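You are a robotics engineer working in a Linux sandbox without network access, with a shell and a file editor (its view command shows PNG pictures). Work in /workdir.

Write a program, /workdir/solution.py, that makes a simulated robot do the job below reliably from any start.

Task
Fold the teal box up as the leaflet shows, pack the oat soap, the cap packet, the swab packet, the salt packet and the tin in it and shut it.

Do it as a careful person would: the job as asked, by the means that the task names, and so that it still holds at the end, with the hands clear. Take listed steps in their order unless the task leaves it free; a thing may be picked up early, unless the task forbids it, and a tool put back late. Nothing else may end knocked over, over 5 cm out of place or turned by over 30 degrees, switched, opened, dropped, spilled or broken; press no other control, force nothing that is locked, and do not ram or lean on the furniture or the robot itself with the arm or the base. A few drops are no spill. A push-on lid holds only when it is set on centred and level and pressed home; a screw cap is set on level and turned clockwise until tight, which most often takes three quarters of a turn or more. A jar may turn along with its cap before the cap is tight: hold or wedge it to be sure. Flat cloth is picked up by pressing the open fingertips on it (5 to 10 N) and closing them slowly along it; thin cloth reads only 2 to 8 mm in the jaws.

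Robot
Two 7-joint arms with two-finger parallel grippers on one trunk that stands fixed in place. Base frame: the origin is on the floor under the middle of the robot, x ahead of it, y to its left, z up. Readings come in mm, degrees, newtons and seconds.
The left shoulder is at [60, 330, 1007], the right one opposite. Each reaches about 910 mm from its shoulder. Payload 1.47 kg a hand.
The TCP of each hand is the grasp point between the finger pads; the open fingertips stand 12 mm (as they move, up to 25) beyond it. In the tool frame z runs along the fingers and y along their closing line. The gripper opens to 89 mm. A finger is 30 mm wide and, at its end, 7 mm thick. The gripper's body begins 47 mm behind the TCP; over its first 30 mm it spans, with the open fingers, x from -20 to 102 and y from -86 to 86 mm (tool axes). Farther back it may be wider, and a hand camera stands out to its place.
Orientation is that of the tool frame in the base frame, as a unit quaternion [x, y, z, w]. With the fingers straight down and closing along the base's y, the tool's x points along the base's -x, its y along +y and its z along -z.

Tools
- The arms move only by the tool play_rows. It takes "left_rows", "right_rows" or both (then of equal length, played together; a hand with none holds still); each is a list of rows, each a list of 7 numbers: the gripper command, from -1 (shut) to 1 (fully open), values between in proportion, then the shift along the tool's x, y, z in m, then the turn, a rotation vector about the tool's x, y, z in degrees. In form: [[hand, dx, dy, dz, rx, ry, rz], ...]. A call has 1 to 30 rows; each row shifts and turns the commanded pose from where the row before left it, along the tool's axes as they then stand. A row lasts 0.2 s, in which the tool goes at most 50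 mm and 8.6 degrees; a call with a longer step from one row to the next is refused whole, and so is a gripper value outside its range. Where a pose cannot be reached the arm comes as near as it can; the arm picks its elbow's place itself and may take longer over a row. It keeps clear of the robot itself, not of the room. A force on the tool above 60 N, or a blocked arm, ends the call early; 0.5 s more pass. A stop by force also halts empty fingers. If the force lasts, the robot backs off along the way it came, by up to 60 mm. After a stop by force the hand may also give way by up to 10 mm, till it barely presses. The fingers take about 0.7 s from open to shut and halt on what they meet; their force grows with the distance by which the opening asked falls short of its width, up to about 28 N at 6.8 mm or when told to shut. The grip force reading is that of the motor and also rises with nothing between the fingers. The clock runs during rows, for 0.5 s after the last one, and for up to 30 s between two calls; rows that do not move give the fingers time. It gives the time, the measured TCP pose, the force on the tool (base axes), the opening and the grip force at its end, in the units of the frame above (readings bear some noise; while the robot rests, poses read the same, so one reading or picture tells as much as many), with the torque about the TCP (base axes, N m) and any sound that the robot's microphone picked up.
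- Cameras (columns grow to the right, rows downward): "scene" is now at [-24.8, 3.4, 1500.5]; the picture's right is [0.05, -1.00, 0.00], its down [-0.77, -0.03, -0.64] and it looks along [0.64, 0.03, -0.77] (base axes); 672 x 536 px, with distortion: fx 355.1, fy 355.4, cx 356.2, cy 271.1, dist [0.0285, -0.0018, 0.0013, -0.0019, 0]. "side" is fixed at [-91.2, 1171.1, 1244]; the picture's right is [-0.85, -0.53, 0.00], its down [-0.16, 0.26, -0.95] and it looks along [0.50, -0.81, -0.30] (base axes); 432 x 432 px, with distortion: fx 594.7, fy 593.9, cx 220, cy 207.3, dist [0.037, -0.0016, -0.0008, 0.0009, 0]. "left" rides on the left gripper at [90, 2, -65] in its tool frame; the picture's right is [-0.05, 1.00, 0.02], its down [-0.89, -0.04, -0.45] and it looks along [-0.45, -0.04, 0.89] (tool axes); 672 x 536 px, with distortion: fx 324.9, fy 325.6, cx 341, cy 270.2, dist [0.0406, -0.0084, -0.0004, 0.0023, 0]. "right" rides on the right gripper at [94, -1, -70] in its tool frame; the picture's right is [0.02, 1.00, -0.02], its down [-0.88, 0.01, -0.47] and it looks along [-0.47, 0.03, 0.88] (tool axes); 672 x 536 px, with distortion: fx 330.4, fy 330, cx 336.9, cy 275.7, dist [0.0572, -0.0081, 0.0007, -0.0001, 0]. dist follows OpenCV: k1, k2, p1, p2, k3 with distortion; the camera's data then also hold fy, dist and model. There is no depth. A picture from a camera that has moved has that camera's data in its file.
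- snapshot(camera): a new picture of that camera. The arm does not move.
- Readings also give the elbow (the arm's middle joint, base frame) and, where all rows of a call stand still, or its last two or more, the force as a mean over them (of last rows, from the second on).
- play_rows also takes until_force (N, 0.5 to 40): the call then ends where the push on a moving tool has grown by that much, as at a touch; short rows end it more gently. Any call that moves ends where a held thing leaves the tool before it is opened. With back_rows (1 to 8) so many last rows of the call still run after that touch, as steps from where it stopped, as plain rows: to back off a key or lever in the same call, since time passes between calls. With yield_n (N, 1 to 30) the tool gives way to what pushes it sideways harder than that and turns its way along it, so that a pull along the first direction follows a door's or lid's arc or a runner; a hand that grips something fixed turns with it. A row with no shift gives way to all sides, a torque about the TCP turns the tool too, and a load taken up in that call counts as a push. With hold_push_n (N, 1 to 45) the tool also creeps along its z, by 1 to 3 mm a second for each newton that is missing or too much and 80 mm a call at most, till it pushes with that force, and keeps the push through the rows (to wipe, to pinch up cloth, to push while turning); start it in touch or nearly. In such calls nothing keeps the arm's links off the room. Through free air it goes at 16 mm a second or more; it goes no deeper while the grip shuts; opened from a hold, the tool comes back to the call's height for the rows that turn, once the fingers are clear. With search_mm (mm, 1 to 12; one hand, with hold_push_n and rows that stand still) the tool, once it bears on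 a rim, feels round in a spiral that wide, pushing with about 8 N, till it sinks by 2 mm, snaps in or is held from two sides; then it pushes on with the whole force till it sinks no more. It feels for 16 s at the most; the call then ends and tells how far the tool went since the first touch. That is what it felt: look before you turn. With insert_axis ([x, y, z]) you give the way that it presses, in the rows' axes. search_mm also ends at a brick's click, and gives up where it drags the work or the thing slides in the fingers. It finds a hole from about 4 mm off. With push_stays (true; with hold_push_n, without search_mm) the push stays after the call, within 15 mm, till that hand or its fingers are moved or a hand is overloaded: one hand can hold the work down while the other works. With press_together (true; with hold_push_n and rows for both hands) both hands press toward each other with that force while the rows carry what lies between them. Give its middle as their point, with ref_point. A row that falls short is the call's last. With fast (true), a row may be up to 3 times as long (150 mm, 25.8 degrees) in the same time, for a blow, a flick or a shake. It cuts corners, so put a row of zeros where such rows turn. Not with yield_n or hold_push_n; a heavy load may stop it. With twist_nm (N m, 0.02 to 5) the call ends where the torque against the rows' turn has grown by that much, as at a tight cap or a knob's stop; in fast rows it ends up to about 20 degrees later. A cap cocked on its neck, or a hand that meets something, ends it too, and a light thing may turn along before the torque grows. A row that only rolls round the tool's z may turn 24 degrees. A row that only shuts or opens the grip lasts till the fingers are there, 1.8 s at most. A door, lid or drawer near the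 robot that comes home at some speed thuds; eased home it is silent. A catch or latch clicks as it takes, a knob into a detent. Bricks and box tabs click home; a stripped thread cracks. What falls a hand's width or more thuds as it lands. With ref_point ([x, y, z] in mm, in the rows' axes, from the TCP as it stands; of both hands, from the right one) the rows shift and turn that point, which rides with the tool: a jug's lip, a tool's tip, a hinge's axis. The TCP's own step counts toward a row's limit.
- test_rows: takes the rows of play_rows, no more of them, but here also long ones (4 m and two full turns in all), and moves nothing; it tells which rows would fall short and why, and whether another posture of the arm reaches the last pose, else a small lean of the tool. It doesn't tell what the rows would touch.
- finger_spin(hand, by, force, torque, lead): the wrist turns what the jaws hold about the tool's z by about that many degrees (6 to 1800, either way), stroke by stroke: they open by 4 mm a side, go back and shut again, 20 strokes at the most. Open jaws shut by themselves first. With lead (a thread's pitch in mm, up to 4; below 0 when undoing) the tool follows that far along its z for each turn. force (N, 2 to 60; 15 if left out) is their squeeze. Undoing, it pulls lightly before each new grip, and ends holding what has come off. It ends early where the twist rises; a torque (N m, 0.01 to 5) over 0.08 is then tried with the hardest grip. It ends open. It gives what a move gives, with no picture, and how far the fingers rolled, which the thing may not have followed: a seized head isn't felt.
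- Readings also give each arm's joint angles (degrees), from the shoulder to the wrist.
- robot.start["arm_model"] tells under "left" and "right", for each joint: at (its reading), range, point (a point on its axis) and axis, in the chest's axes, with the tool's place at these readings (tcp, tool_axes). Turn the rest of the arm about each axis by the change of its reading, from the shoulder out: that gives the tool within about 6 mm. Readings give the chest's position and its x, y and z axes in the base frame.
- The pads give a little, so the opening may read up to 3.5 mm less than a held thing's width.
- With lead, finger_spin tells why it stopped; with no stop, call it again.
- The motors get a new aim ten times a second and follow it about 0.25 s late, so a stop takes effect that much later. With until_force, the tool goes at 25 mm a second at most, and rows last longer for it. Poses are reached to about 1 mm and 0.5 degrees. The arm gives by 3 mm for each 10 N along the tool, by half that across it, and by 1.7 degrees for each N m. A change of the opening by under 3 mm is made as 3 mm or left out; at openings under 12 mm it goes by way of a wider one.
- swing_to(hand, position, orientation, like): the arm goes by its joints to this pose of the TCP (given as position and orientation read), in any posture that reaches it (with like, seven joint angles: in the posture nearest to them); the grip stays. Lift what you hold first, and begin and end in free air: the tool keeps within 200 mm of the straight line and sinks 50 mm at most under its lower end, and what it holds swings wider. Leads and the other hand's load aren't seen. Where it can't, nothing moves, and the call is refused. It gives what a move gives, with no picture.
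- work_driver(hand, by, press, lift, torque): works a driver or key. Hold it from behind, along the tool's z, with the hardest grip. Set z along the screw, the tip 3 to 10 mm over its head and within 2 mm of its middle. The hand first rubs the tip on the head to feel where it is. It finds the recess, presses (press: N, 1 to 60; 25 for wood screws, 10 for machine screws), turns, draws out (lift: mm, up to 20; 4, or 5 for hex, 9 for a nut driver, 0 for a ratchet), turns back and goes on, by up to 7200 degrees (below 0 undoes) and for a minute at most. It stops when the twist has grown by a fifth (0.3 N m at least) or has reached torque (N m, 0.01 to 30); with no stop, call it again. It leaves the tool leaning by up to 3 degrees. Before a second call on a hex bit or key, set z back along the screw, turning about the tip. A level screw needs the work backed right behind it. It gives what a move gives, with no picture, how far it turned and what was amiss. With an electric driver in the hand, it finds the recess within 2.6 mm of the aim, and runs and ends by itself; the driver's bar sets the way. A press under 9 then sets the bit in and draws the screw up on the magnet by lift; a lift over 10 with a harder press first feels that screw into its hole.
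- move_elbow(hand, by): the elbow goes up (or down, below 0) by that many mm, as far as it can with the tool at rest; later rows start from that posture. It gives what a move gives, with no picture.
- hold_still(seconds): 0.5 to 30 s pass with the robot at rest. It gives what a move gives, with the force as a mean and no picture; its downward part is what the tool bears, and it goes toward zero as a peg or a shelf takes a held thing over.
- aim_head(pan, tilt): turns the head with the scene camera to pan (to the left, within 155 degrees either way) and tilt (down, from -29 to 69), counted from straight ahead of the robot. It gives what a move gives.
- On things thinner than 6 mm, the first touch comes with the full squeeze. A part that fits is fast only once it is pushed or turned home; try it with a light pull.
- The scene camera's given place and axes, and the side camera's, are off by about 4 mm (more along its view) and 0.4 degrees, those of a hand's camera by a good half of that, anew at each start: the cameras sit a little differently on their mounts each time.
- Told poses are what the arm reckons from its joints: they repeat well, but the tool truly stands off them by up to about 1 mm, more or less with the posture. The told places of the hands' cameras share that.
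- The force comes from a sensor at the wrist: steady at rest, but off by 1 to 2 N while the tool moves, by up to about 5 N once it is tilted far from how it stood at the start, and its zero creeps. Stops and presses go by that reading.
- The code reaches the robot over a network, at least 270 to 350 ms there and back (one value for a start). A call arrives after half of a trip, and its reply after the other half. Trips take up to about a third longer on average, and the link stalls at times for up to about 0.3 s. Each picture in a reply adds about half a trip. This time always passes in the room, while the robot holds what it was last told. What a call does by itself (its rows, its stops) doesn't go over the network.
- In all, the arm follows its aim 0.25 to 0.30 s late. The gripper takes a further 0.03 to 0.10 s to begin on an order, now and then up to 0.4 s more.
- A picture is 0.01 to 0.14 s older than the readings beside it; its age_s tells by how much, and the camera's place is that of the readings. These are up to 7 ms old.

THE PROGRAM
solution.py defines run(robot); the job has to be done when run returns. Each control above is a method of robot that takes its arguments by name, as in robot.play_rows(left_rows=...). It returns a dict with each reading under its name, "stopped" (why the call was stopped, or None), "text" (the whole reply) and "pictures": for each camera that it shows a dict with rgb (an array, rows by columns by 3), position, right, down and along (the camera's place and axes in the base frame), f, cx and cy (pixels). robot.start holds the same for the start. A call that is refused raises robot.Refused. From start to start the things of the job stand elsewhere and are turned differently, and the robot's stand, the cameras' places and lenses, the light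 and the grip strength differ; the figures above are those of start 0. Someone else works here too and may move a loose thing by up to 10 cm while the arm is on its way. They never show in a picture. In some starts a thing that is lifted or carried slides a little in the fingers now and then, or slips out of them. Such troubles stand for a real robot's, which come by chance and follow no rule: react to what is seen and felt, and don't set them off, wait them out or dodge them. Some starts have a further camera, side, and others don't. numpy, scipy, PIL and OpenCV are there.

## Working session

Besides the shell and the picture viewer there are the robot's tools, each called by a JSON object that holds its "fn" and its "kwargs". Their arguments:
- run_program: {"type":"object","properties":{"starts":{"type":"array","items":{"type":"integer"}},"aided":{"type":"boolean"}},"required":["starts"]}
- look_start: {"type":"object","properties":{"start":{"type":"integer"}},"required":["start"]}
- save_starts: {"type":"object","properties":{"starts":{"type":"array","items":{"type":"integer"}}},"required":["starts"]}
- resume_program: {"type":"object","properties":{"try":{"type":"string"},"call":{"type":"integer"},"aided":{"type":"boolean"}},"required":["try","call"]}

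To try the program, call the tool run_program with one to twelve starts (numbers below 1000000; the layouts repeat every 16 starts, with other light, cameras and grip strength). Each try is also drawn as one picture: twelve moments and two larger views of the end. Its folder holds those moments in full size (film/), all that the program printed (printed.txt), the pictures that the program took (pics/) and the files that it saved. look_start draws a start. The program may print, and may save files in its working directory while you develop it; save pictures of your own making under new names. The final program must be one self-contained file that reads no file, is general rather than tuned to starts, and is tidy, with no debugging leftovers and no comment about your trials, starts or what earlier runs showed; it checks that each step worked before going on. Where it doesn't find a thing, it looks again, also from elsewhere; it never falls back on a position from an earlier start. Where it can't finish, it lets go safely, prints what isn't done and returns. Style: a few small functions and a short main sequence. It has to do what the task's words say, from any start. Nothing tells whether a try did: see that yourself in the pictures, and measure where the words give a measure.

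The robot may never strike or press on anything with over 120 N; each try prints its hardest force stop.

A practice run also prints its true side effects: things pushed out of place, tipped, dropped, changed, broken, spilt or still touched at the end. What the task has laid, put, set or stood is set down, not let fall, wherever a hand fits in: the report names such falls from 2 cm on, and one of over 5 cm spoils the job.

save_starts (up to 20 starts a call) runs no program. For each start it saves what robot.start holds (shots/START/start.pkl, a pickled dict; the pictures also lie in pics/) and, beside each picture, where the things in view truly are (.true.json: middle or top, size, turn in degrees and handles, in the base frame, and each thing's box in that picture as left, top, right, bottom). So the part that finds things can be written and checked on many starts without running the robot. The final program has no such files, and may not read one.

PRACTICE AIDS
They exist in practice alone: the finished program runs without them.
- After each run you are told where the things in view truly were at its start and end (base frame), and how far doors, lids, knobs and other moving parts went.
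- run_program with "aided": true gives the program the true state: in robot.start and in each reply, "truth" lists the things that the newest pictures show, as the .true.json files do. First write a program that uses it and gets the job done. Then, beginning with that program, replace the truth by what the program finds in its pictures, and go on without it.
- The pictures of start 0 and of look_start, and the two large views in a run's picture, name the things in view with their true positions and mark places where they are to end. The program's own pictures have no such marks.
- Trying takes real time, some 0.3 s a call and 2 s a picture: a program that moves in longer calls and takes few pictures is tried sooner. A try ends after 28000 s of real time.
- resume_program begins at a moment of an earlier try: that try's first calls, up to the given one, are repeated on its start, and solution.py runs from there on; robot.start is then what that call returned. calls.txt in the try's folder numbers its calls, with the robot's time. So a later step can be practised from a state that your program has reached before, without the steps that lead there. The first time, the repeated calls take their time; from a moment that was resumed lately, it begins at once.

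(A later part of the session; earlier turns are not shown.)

{"fn": "run_program", "kwargs": {"starts": [0,6,7,13,10], "aided": true}}

```text
start 0: the program ran to its end; ended at 1414 s after 666 calls; force stops 0; side effects: none; picture: runs/070_start0/film.png
truly, at the start (base frame, mm): teal box middle [584.0, 24.0, 744.0], turned 27.0 degrees; oat soap middle [700.0, 462.0, 752.0], turned 68.0 degrees; teal box inside top [583.0, 25.0, 745.0], turned 27.0 degrees; cap packet middle [617.0, -381.0, 752.0], turned -132.0 degrees; swab packet middle [457.0, 432.0, 752.0], turned 65.0 degrees; salt packet middle [766.0, -243.0, 753.0], turned 56.0 degrees; tin middle [596.0, -233.0, 752.0], turned 86.0 degrees; teal box left lid wing middle [389.0, 181.0, 744.0], turned to 0.0 degrees (shut 90.0, open 0.0); teal box lid middle [481.0, 224.0, 744.0], turned to 0.0 degrees (shut 90.0, open 0.0); teal box left back ear middle [434.0, 75.0, 744.0], turned to 0.0 degrees (shut 90.0, open 0.0); teal box lid flap middle [432.0, 319.0, 744.0], turned to 0.0 degrees (shut 90.0, open 0.0); teal box back wall middle [531.0, 126.0, 744.0], turned to -0.0 degrees (shut 90.0, open 0.0); teal box right lid wing middle [569.0, 274.0, 744.0], turned to 0.0 degrees (shut 90.0, open 0.0); teal box right back ear middle [630.0, 176.0, 744.0], turned to 0.0 degrees (shut 90.0, open 0.0); teal box left side middle [485.0, -26.0, 744.0], turned to -0.0 degrees (shut 90.0, open 0.0); teal box right side middle [682.0, 75.0, 744.0], turned to -0.0 degrees (shut 90.0, open 0.0)
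truly, at the end (base frame, mm): teal box middle [447.0, -121.0, 744.0], turned 0.0 degrees; oat soap middle [397.0, -148.0, 754.0], turned 90.0 degrees; teal box inside top [447.0, -120.0, 745.0], turned 0.0 degrees; cap packet middle [412.0, -69.0, 754.0], turned 179.0 degrees; swab packet middle [445.0, -147.0, 754.0], turned -91.0 degrees; salt packet middle [493.0, -146.0, 755.0], turned 90.0 degrees; tin middle [483.0, -70.0, 754.0], turned 69.0 degrees
truly, parts that move: teal box left lid wing turns from 90 (shut) to 0 (open) degrees: 0 at the start, 0 to 160.8 on the way, 93.7 at the end; teal box lid turns from 90 (shut) to 0 (open) degrees: 0 at the start, -1.5 to 92.1 on the way, 92.1 at the end; teal box left back ear turns from 90 (shut) to 0 (open) degrees: 0 at the start, -49.2 to 159.1 on the way, 90.6 at the end; teal box lid flap turns from 90 (shut) to 0 (open) degrees: 0 at the start, 0 to 98.2 on the way, 87.7 at the end; teal box back wall turns from 90 (shut) to 0 (open) degrees: -0 at the start, -0.3 to 88.6 on the way, 86.9 at the end; teal box right lid wing turns from 90 (shut) to 0 (open) degrees: 0 at the start, 0 to 163.5 on the way, 95 at the end; teal box right back ear turns from 90 (shut) to 0 (open) degrees: 0 at the start, -28.2 to 157 on the way, 89.5 at the end; teal box left side turns from 90 (shut) to 0 (open) degrees: -0 at the start, -0 to 155 on the way, 90.8 at the end
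The box is folded, packed and shut.

start 6: the program ran to its end; ended at 1726 s after 833 calls; force stops 0; side effects: none; picture: runs/070_start6/film.png
truly, at the start (base frame, mm): teal box middle [436.0, 95.0, 739.0], turned 148.0 degrees; oat soap middle [443.0, 344.0, 748.0], turned 109.0 degrees; teal box inside top [435.0, 94.0, 740.0], turned 148.0 degrees; cap packet middle [556.0, 359.0, 747.0], turned -136.0 degrees; swab packet middle [576.0, -490.0, 747.0], turned 170.0 degrees; salt packet middle [702.0, -255.0, 748.0], turned 19.0 degrees; tin middle [408.0, -312.0, 748.0], turned 176.0 degrees; teal box right front ear middle [402.0, 250.0, 739.0], turned to -0.0 degrees (shut 90.0, open 0.0); teal box front wall middle [496.0, 192.0, 739.0], turned to -0.0 degrees (shut 90.0, open 0.0); teal box right side middle [342.0, 153.0, 739.0], turned to -0.0 degrees (shut 90.0, open 0.0); teal box wall top middle [511.0, 217.0, 739.0], turned to -0.0 degrees (shut 90.0, open 0.0); teal box left lid wing middle [402.0, -153.0, 739.0], turned to 0.0 degrees (shut 90.0, open 0.0); teal box inner wall middle [527.0, 242.0, 739.0], turned to -0.0 degrees (shut 90.0, open 0.0); teal box left back ear middle [470.0, -59.0, 739.0], turned to 0.0 degrees (shut 90.0, open 0.0); teal box left front ear middle [590.0, 134.0, 739.0], turned to -0.0 degrees (shut 90.0, open 0.0); teal box lid middle [318.0, -96.0, 739.0], turned to -0.0 degrees (shut 90.0, open 0.0)
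truly, at the end (base frame, mm): teal box middle [366.0, 106.0, 739.0], turned -89.0 degrees; oat soap middle [343.0, 55.0, 750.0], turned -179.0 degrees; teal box inside top [367.0, 106.0, 740.0], turned -89.0 degrees; cap packet middle [426.0, 72.0, 749.0], turned 0.0 degrees; swab packet middle [339.0, 104.0, 749.0], turned 1.0 degrees; salt packet middle [340.0, 156.0, 750.0], turned -179.0 degrees; tin middle [415.0, 143.0, 750.0], turned 172.0 degrees
truly, parts that move: teal box right front ear turns from 90 (shut) to 0 (open) degrees: -0 at the start, -54.9 to 153 on the way, 89.6 at the end; teal box front wall turns from 90 (shut) to 0 (open) degrees: -0 at the start, -0 to 90.7 on the way, 89.5 at the end; teal box right side turns from 90 (shut) to 0 (open) degrees: -0 at the start, -0 to 156.4 on the way, 91.4 at the end; teal box wall top turns from 90 (shut) to 0 (open) degrees: -0 at the start, -0.2 to 99.3 on the way, 87.4 at the end; teal box left lid wing turns from 90 (shut) to 0 (open) degrees: 0 at the start, 0 to 167.5 on the way, 98.1 at the end; teal box inner wall turns from 90 (shut) to 0 (open) degrees: -0 at the start, -0 to 105.4 on the way, 91.9 at the end; teal box left back ear turns from 90 (shut) to 0 (open) degrees: 0 at the start, -41.6 to 154.9 on the way, 88.4 at the end; teal box left front ear turns from 90 (shut) to 0 (open) degrees: -0 at the start, -41.7 to 151.1 on the way, 89.6 at the end
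A step went wrong: stopped in row 22 (right hand): the held thing left the tool; the commanded pose is now the measured one.
A step went wrong: stopped in row 24 (right hand): the held thing left the tool; the commanded pose is now the measured one.
A step went wrong: the box is not as expected.
A step went wrong: the box is not as expected.
A step went wrong: the box is not as expected.
A step went wrong: the box is not as expected.
A step went wrong: the box is not as expected.
A step went wrong: the box is not as expected.
Not done: look over the box, shut the lid

start 7: the program ran to its end; ended at 591 s after 296 calls; force stops 0; side effects: none; picture: runs/070_start7/film.png
truly, at the start (base frame, mm): teal box middle [589.0, 94.0, 738.0], turned -5.0 degrees; oat soap middle [426.0, 431.0, 747.0], turned 139.0 degrees; teal box inside top [589.0, 95.0, 739.0], turned -5.0 degrees; cap packet middle [753.0, 486.0, 746.0], turned 140.0 degrees; swab packet middle [857.0, -94.0, 745.0], turned 34.0 degrees; salt packet middle [691.0, -251.0, 747.0], turned -17.0 degrees; tin middle [517.0, -165.0, 747.0], turned -168.0 degrees; teal box left front ear middle [469.0, -11.0, 738.0], turned to -0.0 degrees (shut 90.0, open 0.0); teal box inner wall middle [574.0, -78.0, 738.0], turned to -0.0 degrees (shut 90.0, open 0.0); teal box wall top middle [577.0, -49.0, 738.0], turned to -0.0 degrees (shut 90.0, open 0.0); teal box front wall middle [579.0, -20.0, 738.0], turned to -0.0 degrees (shut 90.0, open 0.0); teal box left side middle [478.0, 103.0, 738.0], turned to -0.0 degrees (shut 90.0, open 0.0); teal box left back ear middle [488.0, 216.0, 738.0], turned to 0.0 degrees (shut 90.0, open 0.0); teal box left lid wing middle [506.0, 330.0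, 738.0], turned to 0.0 degrees (shut 90.0, open 0.0); teal box right front ear middle [689.0, -29.0, 738.0], turned to -0.0 degrees (shut 90.0, open 0.0); teal box back wall middle [598.0, 208.0, 738.0], turned to -0.0 degrees (shut 90.0, open 0.0)
truly, at the end (base frame, mm): teal box middle [460.0, -125.0, 738.0], turned 6.0 degrees; oat soap middle [400.0, 499.0, 747.0], turned 138.0 degrees; teal box inside top [460.0, -123.0, 739.0], turned 6.0 degrees; cap packet middle [576.0, 547.0, 746.0], turned 141.0 degrees; swab packet middle [857.0, -94.0, 745.0], turned 34.0 degrees; salt packet middle [675.0, -481.0, 747.0], turned -18.0 degrees; tin middle [549.0, -440.0, 747.0], turned -169.0 degrees; teal box left front ear middle [376.0, -247.0, 763.0], turned to -18.7 degrees (shut 90.0, open 0.0)
truly, parts that move: teal box left front ear turns from 90 (shut) to 0 (open) degrees: -0 at the start, -40.9 to -0 on the way, -18.7 at the end; teal box inner wall turns from 90 (shut) to 0 (open) degrees: -0 at the start, -0 to -0 on the way, -0 at the end; teal box wall top turns from 90 (shut) to 0 (open) degrees: -0 at the start, -0 to -0 on the way, -0 at the end; teal box front wall turns from 90 (shut) to 0 (open) degrees: -0 at the start, -0 to 0.2 on the way, 0.1 at the end; teal box left side turns from 90 (shut) to 0 (open) degrees: -0 at the start, -0 to 153 on the way, 80.9 at the end; teal box left back ear turns from 90 (shut) to 0 (open) degrees: 0 at the start, -40.8 to 0 on the way, -18.7 at the end; teal box left lid wing turns from 90 (shut) to 0 (open) degrees: 0 at the start, 0 to 0 on the way, 0 at the end; teal box right front ear turns from 90 (shut) to 0 (open) degrees: -0 at the start, -0 to 0.2 on the way, 0.2 at the end
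A step went wrong: the box is not as expected.
A step went wrong: the box is not as expected.
A step went wrong: the box is not as expected.
A step went wrong: the box is not as expected.
A step went wrong: the box is not as expected.
Not done: fold up the far side, fold in the near front ear, fold in the far front ear, fold in the near back ear, fold in the far back ear, square up the far side, square up the near side, wedge up the inner wall, crease the wall top, roll over the inner wall, fold up the far wing, fold up the near wing, fold up the flap, swing up the back wall, pack the cap packet, pack the tin, pack the swab packet, pack the oat soap, pack the salt packet, check on the cap packet, check on the tin, check on the swab packet, check on the oat soap, check on the salt packet, look over the box, shut the lid

start 13: the program ran to its end; ended at 738 s after 371 calls; force stops 0; side effects: none; picture: runs/070_start13/film.png
truly, at the start (base frame, mm): teal box middle [440.0, 8.0, 739.0], turned 14.0 degrees; oat soap middle [486.0, -340.0, 748.0], turned -137.0 degrees; teal box inside top [440.0, 9.0, 740.0], turned 14.0 degrees; cap packet middle [366.0, -318.0, 747.0], turned -11.0 degrees; swab packet middle [604.0, -259.0, 746.0], turned 96.0 degrees; salt packet middle [518.0, 385.0, 748.0], turned -41.0 degrees; tin middle [381.0, 299.0, 750.0], turned 75.0 degrees; teal box back wall middle [412.0, 119.0, 739.0], turned to -0.0 degrees (shut 90.0, open 0.0); teal box lid middle [384.0, 226.0, 739.0], turned to -0.0 degrees (shut 90.0, open 0.0); teal box right back ear middle [519.0, 145.0, 739.0], turned to 0.0 degrees (shut 90.0, open 0.0); teal box right lid wing middle [482.0, 255.0, 739.0], turned to 0.0 degrees (shut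 90.0, open 0.0); teal box left back ear middle [305.0, 90.0, 739.0], turned to 0.0 degrees (shut 90.0, open 0.0); teal box left lid wing middle [285.0, 204.0, 739.0], turned to 0.0 degrees (shut 90.0, open 0.0); teal box right side middle [548.0, 36.0, 739.0], turned to -0.0 degrees (shut 90.0, open 0.0); teal box lid flap middle [358.0, 329.0, 739.0], turned to 0.0 degrees (shut 90.0, open 0.0); teal box left side middle [333.0, -20.0, 739.0], turned to -0.0 degrees (shut 90.0, open 0.0)
truly, at the end (base frame, mm): teal box middle [361.0, -120.0, 739.0], turned -4.0 degrees; oat soap middle [423.0, -522.0, 748.0], turned -138.0 degrees; teal box inside top [361.0, -119.0, 740.0], turned -4.0 degrees; cap packet middle [358.0, -439.0, 747.0], turned -12.0 degrees; swab packet middle [517.0, -466.0, 746.0], turned 96.0 degrees; salt packet middle [548.0, 453.0, 748.0], turned -42.0 degrees; tin middle [380.0, 449.0, 748.0], turned 75.0 degrees; teal box inner wall middle [350.0, -292.0, 739.0], turned to -0.0 degrees (shut 90.0, open 0.0); teal box wall top middle [352.0, -263.0, 739.0], turned to 0.1 degrees (shut 90.0, open 0.0)
truly, parts that move: teal box back wall turns from 90 (shut) to 0 (open) degrees: -0 at the start, -0 to -0 on the way, 0 at the end; teal box lid turns from 90 (shut) to 0 (open) degrees: -0 at the start, -0 to -0 on the way, 0 at the end; teal box right back ear turns from 90 (shut) to 0 (open) degrees: 0 at the start, -27.7 to 0 on the way, -11.9 at the end; teal box right lid wing turns from 90 (shut) to 0 (open) degrees: 0 at the start, 0 to 0 on the way, 0 at the end; teal box left back ear turns from 90 (shut) to 0 (open) degrees: 0 at the start, -50.1 to 0 on the way, -24.9 at the end; teal box left lid wing turns from 90 (shut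) to 0 (open) degrees: 0 at the start, 0 to 0 on the way, 0 at the end; teal box right side turns from 90 (shut) to 0 (open) degrees: -0 at the start, -0 to 149.9 on the way, 75.3 at the end; teal box lid flap turns from 90 (shut) to 0 (open) degrees: 0 at the start, 0 to 0 on the way, 0 at the end
A step went wrong: the box is not as expected.
A step went wrong: the box is not as expected.
A step went wrong: the box is not as expected.
A step went wrong: the box is not as expected.
A step went wrong: the box is not as expected.
Not done: fold in the near back ear, fold in the far back ear, square up the far side, square up the near side, wedge up the inner wall, crease the wall top, roll over the inner wall, fold up the far wing, fold up the near wing, fold up the flap, swing up the back wall, pack the cap packet, pack the tin, pack the swab packet, pack the oat soap, pack the salt packet, check on the cap packet, check on the tin, check on the swab packet, check on the oat soap, check on the salt packet, look over the box, shut the lid

start 10: the program ran to its end; ended at 1092 s after 498 calls; force stops 0; side effects: none; picture: runs/070_start10/film.png
truly, at the start (base frame, mm): teal box middle [622.0, -184.0, 745.0], turned 43.0 degrees; oat soap middle [512.0, -521.0, 754.0], turned 0.0 degrees; teal box inside top [621.0, -183.0, 746.0], turned 43.0 degrees; cap packet middle [481.0, -383.0, 753.0], turned -131.0 degrees; swab packet middle [717.0, 244.0, 754.0], turned -178.0 degrees; salt packet middle [537.0, -452.0, 755.0], turned -37.0 degrees; tin middle [617.0, 216.0, 754.0], turned 167.0 degrees; teal box right lid wing middle [541.0, 53.0, 745.0], turned to 0.0 degrees (shut 90.0, open 0.0); teal box left side middle [541.0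, -259.0, 745.0], turned to -0.0 degrees (shut 90.0, open 0.0); teal box lid middle [469.0, -19.0, 745.0], turned to -0.0 degrees (shut 90.0, open 0.0); teal box left back ear middle [464.0, -175.0, 745.0], turned to 0.0 degrees (shut 90.0, open 0.0); teal box lid flap middle [397.0, 59.0, 745.0], turned to -0.0 degrees (shut 90.0, open 0.0); teal box right back ear middle [626.0, -26.0, 745.0], turned to 0.0 degrees (shut 90.0, open 0.0); teal box back wall middle [544.0, -100.0, 745.0], turned to -0.0 degrees (shut 90.0, open 0.0); teal box left front ear middle [619.0, -342.0, 745.0], turned to -0.0 degrees (shut 90.0, open 0.0); teal box left lid wing middle [392.0, -85.0, 745.0], turned to 0.0 degrees (shut 90.0, open 0.0)
truly, at the end (base frame, mm): teal box middle [548.0, -122.0, 745.0], turned -6.0 degrees; oat soap middle [512.0, -521.0, 754.0], turned 0.0 degrees; teal box inside top [549.0, -121.0, 746.0], turned -6.0 degrees; cap packet middle [644.0, -519.0, 753.0], turned -132.0 degrees; swab packet middle [747.0, 387.0, 754.0], turned -180.0 degrees; salt packet middle [579.0, -633.0, 755.0], turned -39.0 degrees; tin middle [621.0, 349.0, 754.0], turned 166.0 degrees
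truly, parts that move: teal box right lid wing turns from 90 (shut) to 0 (open) degrees: 0 at the start, 0 to 157 on the way, 81 at the end; teal box left side turns from 90 (shut) to 0 (open) degrees: -0 at the start, -0 to 154.8 on the way, 90.8 at the end; teal box lid turns from 90 (shut) to 0 (open) degrees: -0 at the start, -0 to 0.1 on the way, 0 at the end; teal box left back ear turns from 90 (shut) to 0 (open) degrees: 0 at the start, -48.4 to 169.1 on the way, 97.2 at the end; teal box lid flap turns from 90 (shut) to 0 (open) degrees: -0 at the start, -0 to 0.1 on the way, 0.1 at the end; teal box right back ear turns from 90 (shut) to 0 (open) degrees: 0 at the start, -34 to 164.1 on the way, 94.4 at the end; teal box back wall turns from 90 (shut) to 0 (open) degrees: -0 at the start, -0.2 to -0 on the way, -0.1 at the end; teal box left front ear turns from 90 (shut) to 0 (open) degrees: -0 at the start, -48.4 to 161.9 on the way, 89.6 at the end
A step went wrong: the box is not as expected.
A step went wrong: the box is not as expected.
A step went wrong: the box is not as expected.
A step went wrong: the box is not as expected.
A step went wrong: the box is not as expected.
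Not done: fold up the near wing, fold up the flap, swing up the back wall, pack the cap packet, pack the tin, pack the swab packet, pack the oat soap, pack the salt packet, check on the cap packet, check on the tin, check on the swab packet, check on the oat soap, check on the salt packet, look over the box, shut the lid
```

```bash
cd /workdir && wc -l src/*.py dev/*.py && ls runs | tail -12
```

```text
   245 src/1_core.py
   152 src/2_vision.py
   171 src/3_box.py
    95 src/4_table.py
   291 src/5_fold.py
   202 src/6_pack.py
    95 src/7_main.py
    59 dev/back053.py
    65 dev/close055.py
    74 dev/close056.py
    27 dev/crease_pinned.py
    10 dev/e1.py
    46 dev/e2.py
    25 dev/e3.py
    37 dev/e4.py
   136 dev/e5.py
   145 dev/e6.py
    94 dev/e7.py
   123 dev/e8.py
   143 dev/e9.py
    19 dev/latch042.py
    46 dev/lib0.py
   109 dev/lib1.py
    12 dev/lint.py
    28 dev/meas.py
    17 dev/mont.py
    37 dev/off.py
    29 dev/res.py
    17 dev/roll_iwfirst.py
    68 dev/shim.py
    33 dev/survey.py
    25 dev/vis.py
    19 dev/x1.py
    74 dev/x2.py
  2768 total
063_start7
064_start14
065_start14
066_start0
067_start7
068_start14
069_start14
070_start0
070_start10
070_start13
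070_start6
070_start7
```

```bash
cd /workdir && cat src/1_core.py src/2_vision.py
```

```text
"""Fold the teal box, pack the five things in it and shut it.

Lengths are in mm, angles in degrees and forces in newtons. The box frame has its
origin in the middle of the box's floor, x pointing away from the robot and y towards
the lid. One hand pins the card while the other folds it: the "front" hand works at the
front wall's end of the blank, the "rear" hand at the lid's end.
"""
from collections import namedtuple
from contextlib import suppress
from functools import partial

import cv2
import numpy as np
from scipy.optimize import least_squares, linear_sum_assignment
from scipy.spatial import KDTree
from scipy.spatial.transform import Rotation as Rot


class Trouble(Exception):
    """A step did not work out."""


def vec(*values):
    return np.array(values, float)


def ray(angle):
    return vec(np.cos(np.radians(angle)), np.sin(np.radians(angle)))


def bearing(v):
    return float(np.degrees(np.arctan2(v[1], v[0])))


def nearest(angle, to, period=360):
    return to + (angle - to + period / 2) % period - period / 2


def spin(axis, angle):
    return Rot.from_rotvec(np.multiply(axis, angle), degrees=True)


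def steps(start, end, size):
    return np.linspace(start, end, 2 + int(abs(end - start) / size))


def blend(keys, count):
    """Rows of numbers that lead through the keys in so many steps each."""
    return [row for a, b in zip(keys, keys[1:]) for row in np.linspace(a, b, count + 1)[1:]]


# ---------------------------------------------------------------- arms

UP = vec(0, 0, 1)
TIP = vec(0, 0, 24.3)       # middle of the shut fingers' end, in the tool frame
TOE = vec(15, 0, 24.3)      # its edge on the camera's side
HEEL = vec(-15, 0, 24.3)    # its other edge
LENS = vec(92, 0, -67)
LENS_TILT = 27
CLEAR_HEIGHT = 1000         # above everything but the leaflet
FAST, SLOW = 45, 11         # mm a row, in free air and near things

# The tool, turned by `turn`, has its point `at` on `point`; it gets there at `pace`.
Pose = namedtuple('Pose', 'point turn at gap pace', defaults=(TIP, 0, SLOW))


def tool(heading, lean=0, towards=0):
    """Fingers down, the camera on the side `heading`, the wrist leaning `towards`."""
    return spin(vec(*ray(towards + 90), 0), lean) * spin(UP, heading) * spin((1, 0, 0), 180)


def lean_and_heading(turn):
    shaft = -turn.apply(UP)
    lean = vec(*ray(bearing(shaft) + 90), 0) * np.degrees(np.arccos(np.clip(shaft[2], -1, 1)))
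    return lean, bearing((spin(lean, -1) * turn).apply((1, 0, 0)))


def finger_length(gap):
    return float(np.interp(gap, (0, 11, 22, 44, 67, 89), (24.3, 25.1, 24.9, 23.3, 19.2, 12)))


class Arm:
    """One arm, with the pose that it was last told to take."""

    def __init__(self, rig, name):
        self.rig, self.name = rig, name
        self.side = 1 if name == 'left' else -1
        self.shoulder = vec(60, 330 * self.side, 1007)
        self.gap = self.read('finger_gap')
        self.sync()

    def read(self, key):
        return self.rig.reply[f'{self.name}_{key}']

    def force(self):
        return vec(*self.read('force'))

    def where(self, at=TIP):
        return self.read('position') + Rot.from_quat(self.read('orientation')).apply(at)

    def sync(self):
        self.tcp, self.turn = vec(*self.read('position')), Rot.from_quat(self.read('orientation'))

    def stretch(self, tcp, turn):
        """Distance from the shoulder to the wrist's bending joint."""
        offset = turn.inv().apply(tcp - self.shoulder) - 247 * UP
        return np.hypot(np.hypot(*offset[:2]) - 76, offset[2])

    def resolve(self, pose):
        """TCP and turn for a pose, leaning towards the shoulder where the reach needs it."""
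        axis = vec(*ray(bearing(pose.point - self.shoulder) - 90), 0)
        for lean in np.arange(0, 45, .5):
            turn = spin(axis, lean) * pose.turn
            tcp = pose.point - turn.apply(pose.at)
            if self.stretch(tcp, turn) < 637:
                break
        return tcp, turn

    def route(self, poses):
        """The poses, filled in to one (tcp, turn, gap) a row."""
        forearm = self.where(-247 * UP) - self.read('elbow')
        tcp, (lean, heading) = self.tcp, lean_and_heading(self.turn)
        heading = nearest(heading, bearing(forearm) + self.side * self.read('joint angles')[6])
        route = []
        for pose in poses:
            goal, turn = self.resolve(pose)
            to_lean, to_heading = lean_and_heading(turn)
            to_heading = nearest(to_heading, heading)
            if abs(to_heading - heading) > 40:    # go round the way that the wrist allows
                to_heading = nearest(to_heading, bearing(goal - self.shoulder) - 10 * self.side)
            swing = np.hypot(np.linalg.norm(to_lean - lean), to_heading - heading)
            count = int(max(np.linalg.norm(goal - tcp) / pose.pace, swing / 7.2)) + 1
            for f in np.arange(1, count + 1) / count:
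                turn = spin(lean + f * (to_lean - lean), 1) * tool(heading + f * (to_heading - heading))
                route.append((tcp + f * (goal - tcp), turn, pose.gap))
            tcp, lean, heading = goal, to_lean, to_heading
        return route

    def row(self, tcp, turn, gap):
        shift = self.turn.inv().apply(tcp - self.tcp) / 1000
        roll = (self.turn.inv() * turn).as_rotvec(degrees=True)
        self.tcp, self.turn, self.gap = tcp, turn, gap
        return [float(v) for v in (np.clip(gap / 44.4 - 1, -1, 1), *shift, *roll)]

    def moved(self, shift=0, **changes):
        """The present pose, shifted."""
        return Pose(self.tcp + shift, self.turn, 0 * UP, self.gap)._replace(**changes)

    def follow(self, *poses, **options):
        return self.rig.follow({self: poses}, **options)

    def feel_to(self, pose):
        """Go to a pose gently; nothing ought to be in the way."""
        if self.follow(pose, until_force=5):
            raise Trouble('the fingers met something on their way')

    def give(self, force):
        """How far the arm yields to a force on the tool."""
        out = self.tcp - self.shoulder
        span, axes = np.hypot(*out[:2]), spin(UP, bearing(out))
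        compliance = vec((550, 0, .48 * span), (0, 1.65 * span, 0), (.48 * span, 0, 1.13 * span))
        return axes.apply(compliance @ axes.inv().apply(force) / 1000)

    def bear(self, force, dwell=0):
        """Shift the aim by as much as brings the force on the tool to this one."""
        self.follow(self.moved(-self.give(force - self.force()), pace=3.5), dwell=dwell)

    def press(self, newtons):
        """Bear down on what is under the fingers."""
        for _ in range(4):
            self.bear(newtons * UP)
            if self.force()[2] > .8 * newtons:
                return
        raise Trouble('the fingers found nothing to press on')

    def rise(self, height):
        """Ease off whatever the fingers press on, then go straight up to a height."""
        rise = height - self.where()[2]
        if rise > 20:
            eased = self.give(1.2 * self.force()) * (np.linalg.norm(self.force()) > 5)
            self.follow(self.moved(eased, pace=6), self.moved(eased + 10 * UP), self.moved(eased + rise * UP, pace=FAST))

    def settle(self, pose):
        """Go to a pose in free air by the joints, with the elbow up."""
        tcp, turn = self.resolve(pose)
        out = bearing(tcp - self.shoulder)
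        roll = nearest(lean_and_heading(turn)[1] - out, -10 * self.side)
        self.rig.reply = self.rig.robot.swing_to(
            hand=self.name, position=tcp.tolist(), orientation=turn.as_quat().tolist(),
            like=[-self.side * out, 0, 0, 115, 0, 65, self.side * roll])
        self.rig.wait()
        self.sync()

    def park(self):
        rest = Pose(vec(330, 560 * self.side, 1050), tool(0))
        if np.linalg.norm(self.where() - rest.point) > 5:
            self.settle(rest)


class Rig:
    """The robot, with its latest readings."""

    def __init__(self, robot):
        self.robot = robot
        self.wait()
        self.arms = self.left, self.right = Arm(self, 'left'), Arm(self, 'right')
        self.clicks = 0
        self.camera_errors = {name: np.zeros(7) for name in ('left', 'right', 'scene')}

    def wait(self, seconds=.5):
        self.reply = self.robot.hold_still(seconds=seconds)

    def follow(self, plans, dwell=0, **options):
        """Lead arms through their poses together. Tells whether a wanted touch ended it."""
        routes = {arm: arm.route(poses) for arm, poses in plans.items()}
        count = max(map(len, routes.values())) + int(dwell * 5)
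        for first in range(0, count, 30):
            part = range(first, min(count, first + 30))
            rows = {f'{arm.name}_rows': [arm.row(*route[min(i, len(route) - 1)]) for i in part]
                    for arm, route in routes.items()}
            self.reply = self.robot.play_rows(**rows, **options)
            self.clicks += self.reply['text'].count('click')
            stop = self.reply['stopped']
            if stop or 'out of reach' in self.reply['text']:
                short = max(np.linalg.norm(arm.tcp - arm.read('position')) for arm in routes)
                for arm in self.arms if stop else routes:
                    arm.sync()
                if stop and 'until_force' in options:
                    return True
                if stop or short > 8:
                    raise Trouble(stop or 'a pose is out of reach')
        return False

    def withdraw(self):
        """Let go of the card and take both hands aside, the higher one first."""
        for arm in sorted(self.arms, key=lambda arm: -arm.tcp[2]):
            if arm.where()[2] < CLEAR_HEIGHT - 100:
                arm.follow(arm.moved(arm.give(arm.force()), pace=6))
                arm.follow(arm.moved(gap=max(arm.gap, 16)), dwell=.6)
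            arm.rise(CLEAR_HEIGHT)
            arm.park()

    def look(self, camera):
        picture = self.robot.snapshot(camera=camera)['pictures'][camera]
        return View(picture, self.camera_errors[camera])


# ---------------------------------------------------------------- cameras


class Frame(namedtuple('Frame', 'origin yaw flip', defaults=(0, 1))):
    """A level frame; with flip -1 its y axis is mirrored."""

    @property
    def axes(self):
        return spin(UP, self.yaw).as_matrix() * (1, self.flip, 1)

    def world(self, points):
        return self.origin + np.asarray(points, float) @ self.axes.T

    def local(self, points):
        return (points - self.origin) @ self.axes

    def moved(self, shift, turn=0):
        return Frame(self.world(shift), self.yaw + self.flip * turn, self.flip)

    def pose(self, point, turn, at=TIP, gap=0, pace=SLOW):
        mirror = (1, self.flip, 1)
        return Pose(self.world(point), Rot.from_matrix(self.axes @ turn.as_matrix() * mirror), at * mirror, gap, pace)

    def grid(self, xs, ys):
        return self.world(np.stack(np.meshgrid(xs, ys, 0, indexing='ij'), -1)[:, :, 0])


class View:
    """A picture, and its camera corrected by an error: shift, turn and zoom."""

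    def __init__(self, picture, error):
        self.picture, self.error = picture, error
        self.rgb = cv2.GaussianBlur(picture['rgb'].astype(np.float32), (0, 0), .7)
        red, green, blue = cv2.split(self.rgb + 1)
        self.tint = np.dstack([red - blue, 2 * green - red - blue]) / (red + green + blue)[..., None]

    def lines(self):
        """The edges in the picture, as vectors of their strength and twice their direction."""
        light = np.log(self.rgb + 20)
        runs = cv2.Sobel(light, -1, 0, 1) - 1j * cv2.Sobel(light, -1, 1, 0)
        strength = np.linalg.norm(runs, axis=2) + 1e-6
        lines = np.pad(((runs ** 2).sum(2) * np.tanh(2 * strength) / strength ** 2)[4:-4, 4:-4], 4)
        return np.dstack([lines.real, lines.imag])

    def edges(self):
        return np.linalg.norm(self.lines(), axis=2)

    def project(self, points):
        camera = self.picture
        axes = spin(self.error[3:6], 1).as_matrix() @ vec(camera['right'], camera['down'], camera['along'])
        seen = (points - camera['position']) @ axes.T + self.error[:3]
        flat = seen[..., :2] / np.maximum(seen[..., 2:], 1)
        k1, k2, p1, p2, _ = camera['dist']
        square = np.minimum((flat ** 2).sum(-1, keepdims=True), 3)
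        scale = 1 + self.error[6] + k1 * square + k2 * square ** 2 + 2 * np.clip(flat, -2, 2) @ vec([p2], [p1])
        return (flat * scale + square * (p2, p1)) * (camera['f'], camera['fy']) + (camera['cx'], camera['cy'])

    def sample(self, image, points):
        return pick(image, self.project(points))

    def along(self, lines, points, runs):
        """How strongly the lines at these points run in these directions."""
        run = np.angle((self.project(points + runs) - self.project(points)) @ (1, 1j))
        return (self.sample(lines, points) @ (1, 1j) / np.exp(2j * run)).real

    def cover(self, faces):
        """The part of the picture that these faces take up."""
        mask = np.zeros(self.rgb.shape[:2], np.float32)
        for face in faces:
            cv2.fillPoly(mask, [np.int32(np.clip(self.project(face), -5000, 5000) * 16)], 1, shift=4)
        return mask


def pick(image, pixels):
    return cv2.remap(image, np.float32(np.clip(pixels, -9, 9999)), None, cv2.INTER_LINEAR,
                     borderMode=cv2.BORDER_REPLICATE)


def rectangle(length, width):
    return vec((1, 1, 0), (-1, 1, 0), (-1, -1, 0), (1, -1, 0)) * (length / 2, width / 2, 0)


def rim(faces, spacing):
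    """Points along the faces' edges, and the edges' directions there."""
    edges = [(a, b - a) for face in faces for a, b in zip(face, np.roll(face, -1, 0))]
    marks = [(a + f * run, run / np.linalg.norm(run)) for a, run in edges
             for f in steps(0, 1, spacing / np.linalg.norm(run))[1:-1]]
    return np.swapaxes(marks, 0, 1)


def match(plan, cell, faces, yaws, border):
    """Per cell of a top view: how well the faces stand out there, and at which yaw."""
    half = int((np.linalg.norm(np.vstack(faces), axis=1).max() + border) / cell) + 1
    scores = []
    for yaw in yaws:
        inside = np.zeros((2 * half + 1,) * 2, np.uint8)
        for face in faces:
            corners = spin(UP, yaw).apply(face)[:, 1::-1] / cell + half
            cv2.fillPoly(inside, [np.int32(corners * 16)], 1, shift=4)
        around = (cv2.distanceTransform(1 - inside, cv2.DIST_L2, 3) * cell <= border) - inside
        scores.append(cv2.filter2D(plan, -1, inside / inside.sum() - around / around.sum()))
    return np.max(scores, 0), np.asarray(yaws)[np.argmax(scores, 0)]


def best(scores):
    return np.unravel_index(np.argmax(scores), np.shape(scores))


def trace(view, image, frame, faces, reach):
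    """Points of the faces' silhouette, its normals, and where the image falls off along them."""
    points, runs = rim(faces, 4)
    pixels = view.project(frame.world(points))
    normals = (view.project(frame.world(points + runs)) - pixels) @ vec((0, 1), (-1, 0))
    normals /= np.linalg.norm(normals, axis=1, keepdims=True) + 1e-9
    offsets = np.arange(-reach - 2, reach + 2.1, .25)
    cover = pick(view.cover(map(frame.world, faces)), pixels[:, None] + normals[:, None] * vec([-2.5], [2.5]))
    facing = cover[:, 0] - cover[:, 1]
    normals *= np.sign(facing)[:, None]
    profile = pick(image, pixels[:, None] + normals[:, None] * offsets[:, None])
    falls = profile[:, :-12] - profile[:, 12:] + profile[:, 4:-8] - profile[:, 8:-4]
    found = offsets[6:-6][falls.argmax(1)]
    good = (abs(facing) > .9) & (abs(found) < reach) & np.all((pixels > 4) & (pixels < vec(*image.shape[::-1]) - 5), 1)
    good &= falls.max(1) > .3 * np.percentile(image, 99.5)
    return points[good], normals[good], (pixels + found[:, None] * normals)[good]


def misfits(views, traces, frame):
    return np.concatenate([((view.project(frame.world(points)) - found) * normals).sum(1)
                           for view, (points, normals, found) in zip(views, traces)])


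def align(views, images, frame, faces, errors=(), find_height=False):
    """The frame in which the faces fit the views, and how many rim points agree.

    The camera errors that are given are adjusted along with it.
    """
    def apply(guess):
        for error, share in zip(errors, guess[4:].reshape(-1, 7)):
            error[:] = share * (2.5, 2.5, 2.5, .25, .25, .25, .007)
        return frame.moved(guess[:3] * (1, 1, find_height), guess[3])

    def residuals(guess):
        return np.r_[np.arctan(misfits(views, traces, apply(guess))), .05 * guess[:4], 2 * guess[4:]]

    guess = np.zeros(4 + 7 * len(errors))
    for reach in 16, 8, 4, 2.5:
        traces = [trace(view, image, frame, faces, reach) for view, image in zip(views, images)]
        guess = least_squares(residuals, np.r_[0, 0, 0, 0, guess[4:]], method='lm', ftol=1e-5).x
        frame = apply(guess)
    return frame, int((abs(misfits(views, traces, frame)) < 1.5).sum())
```

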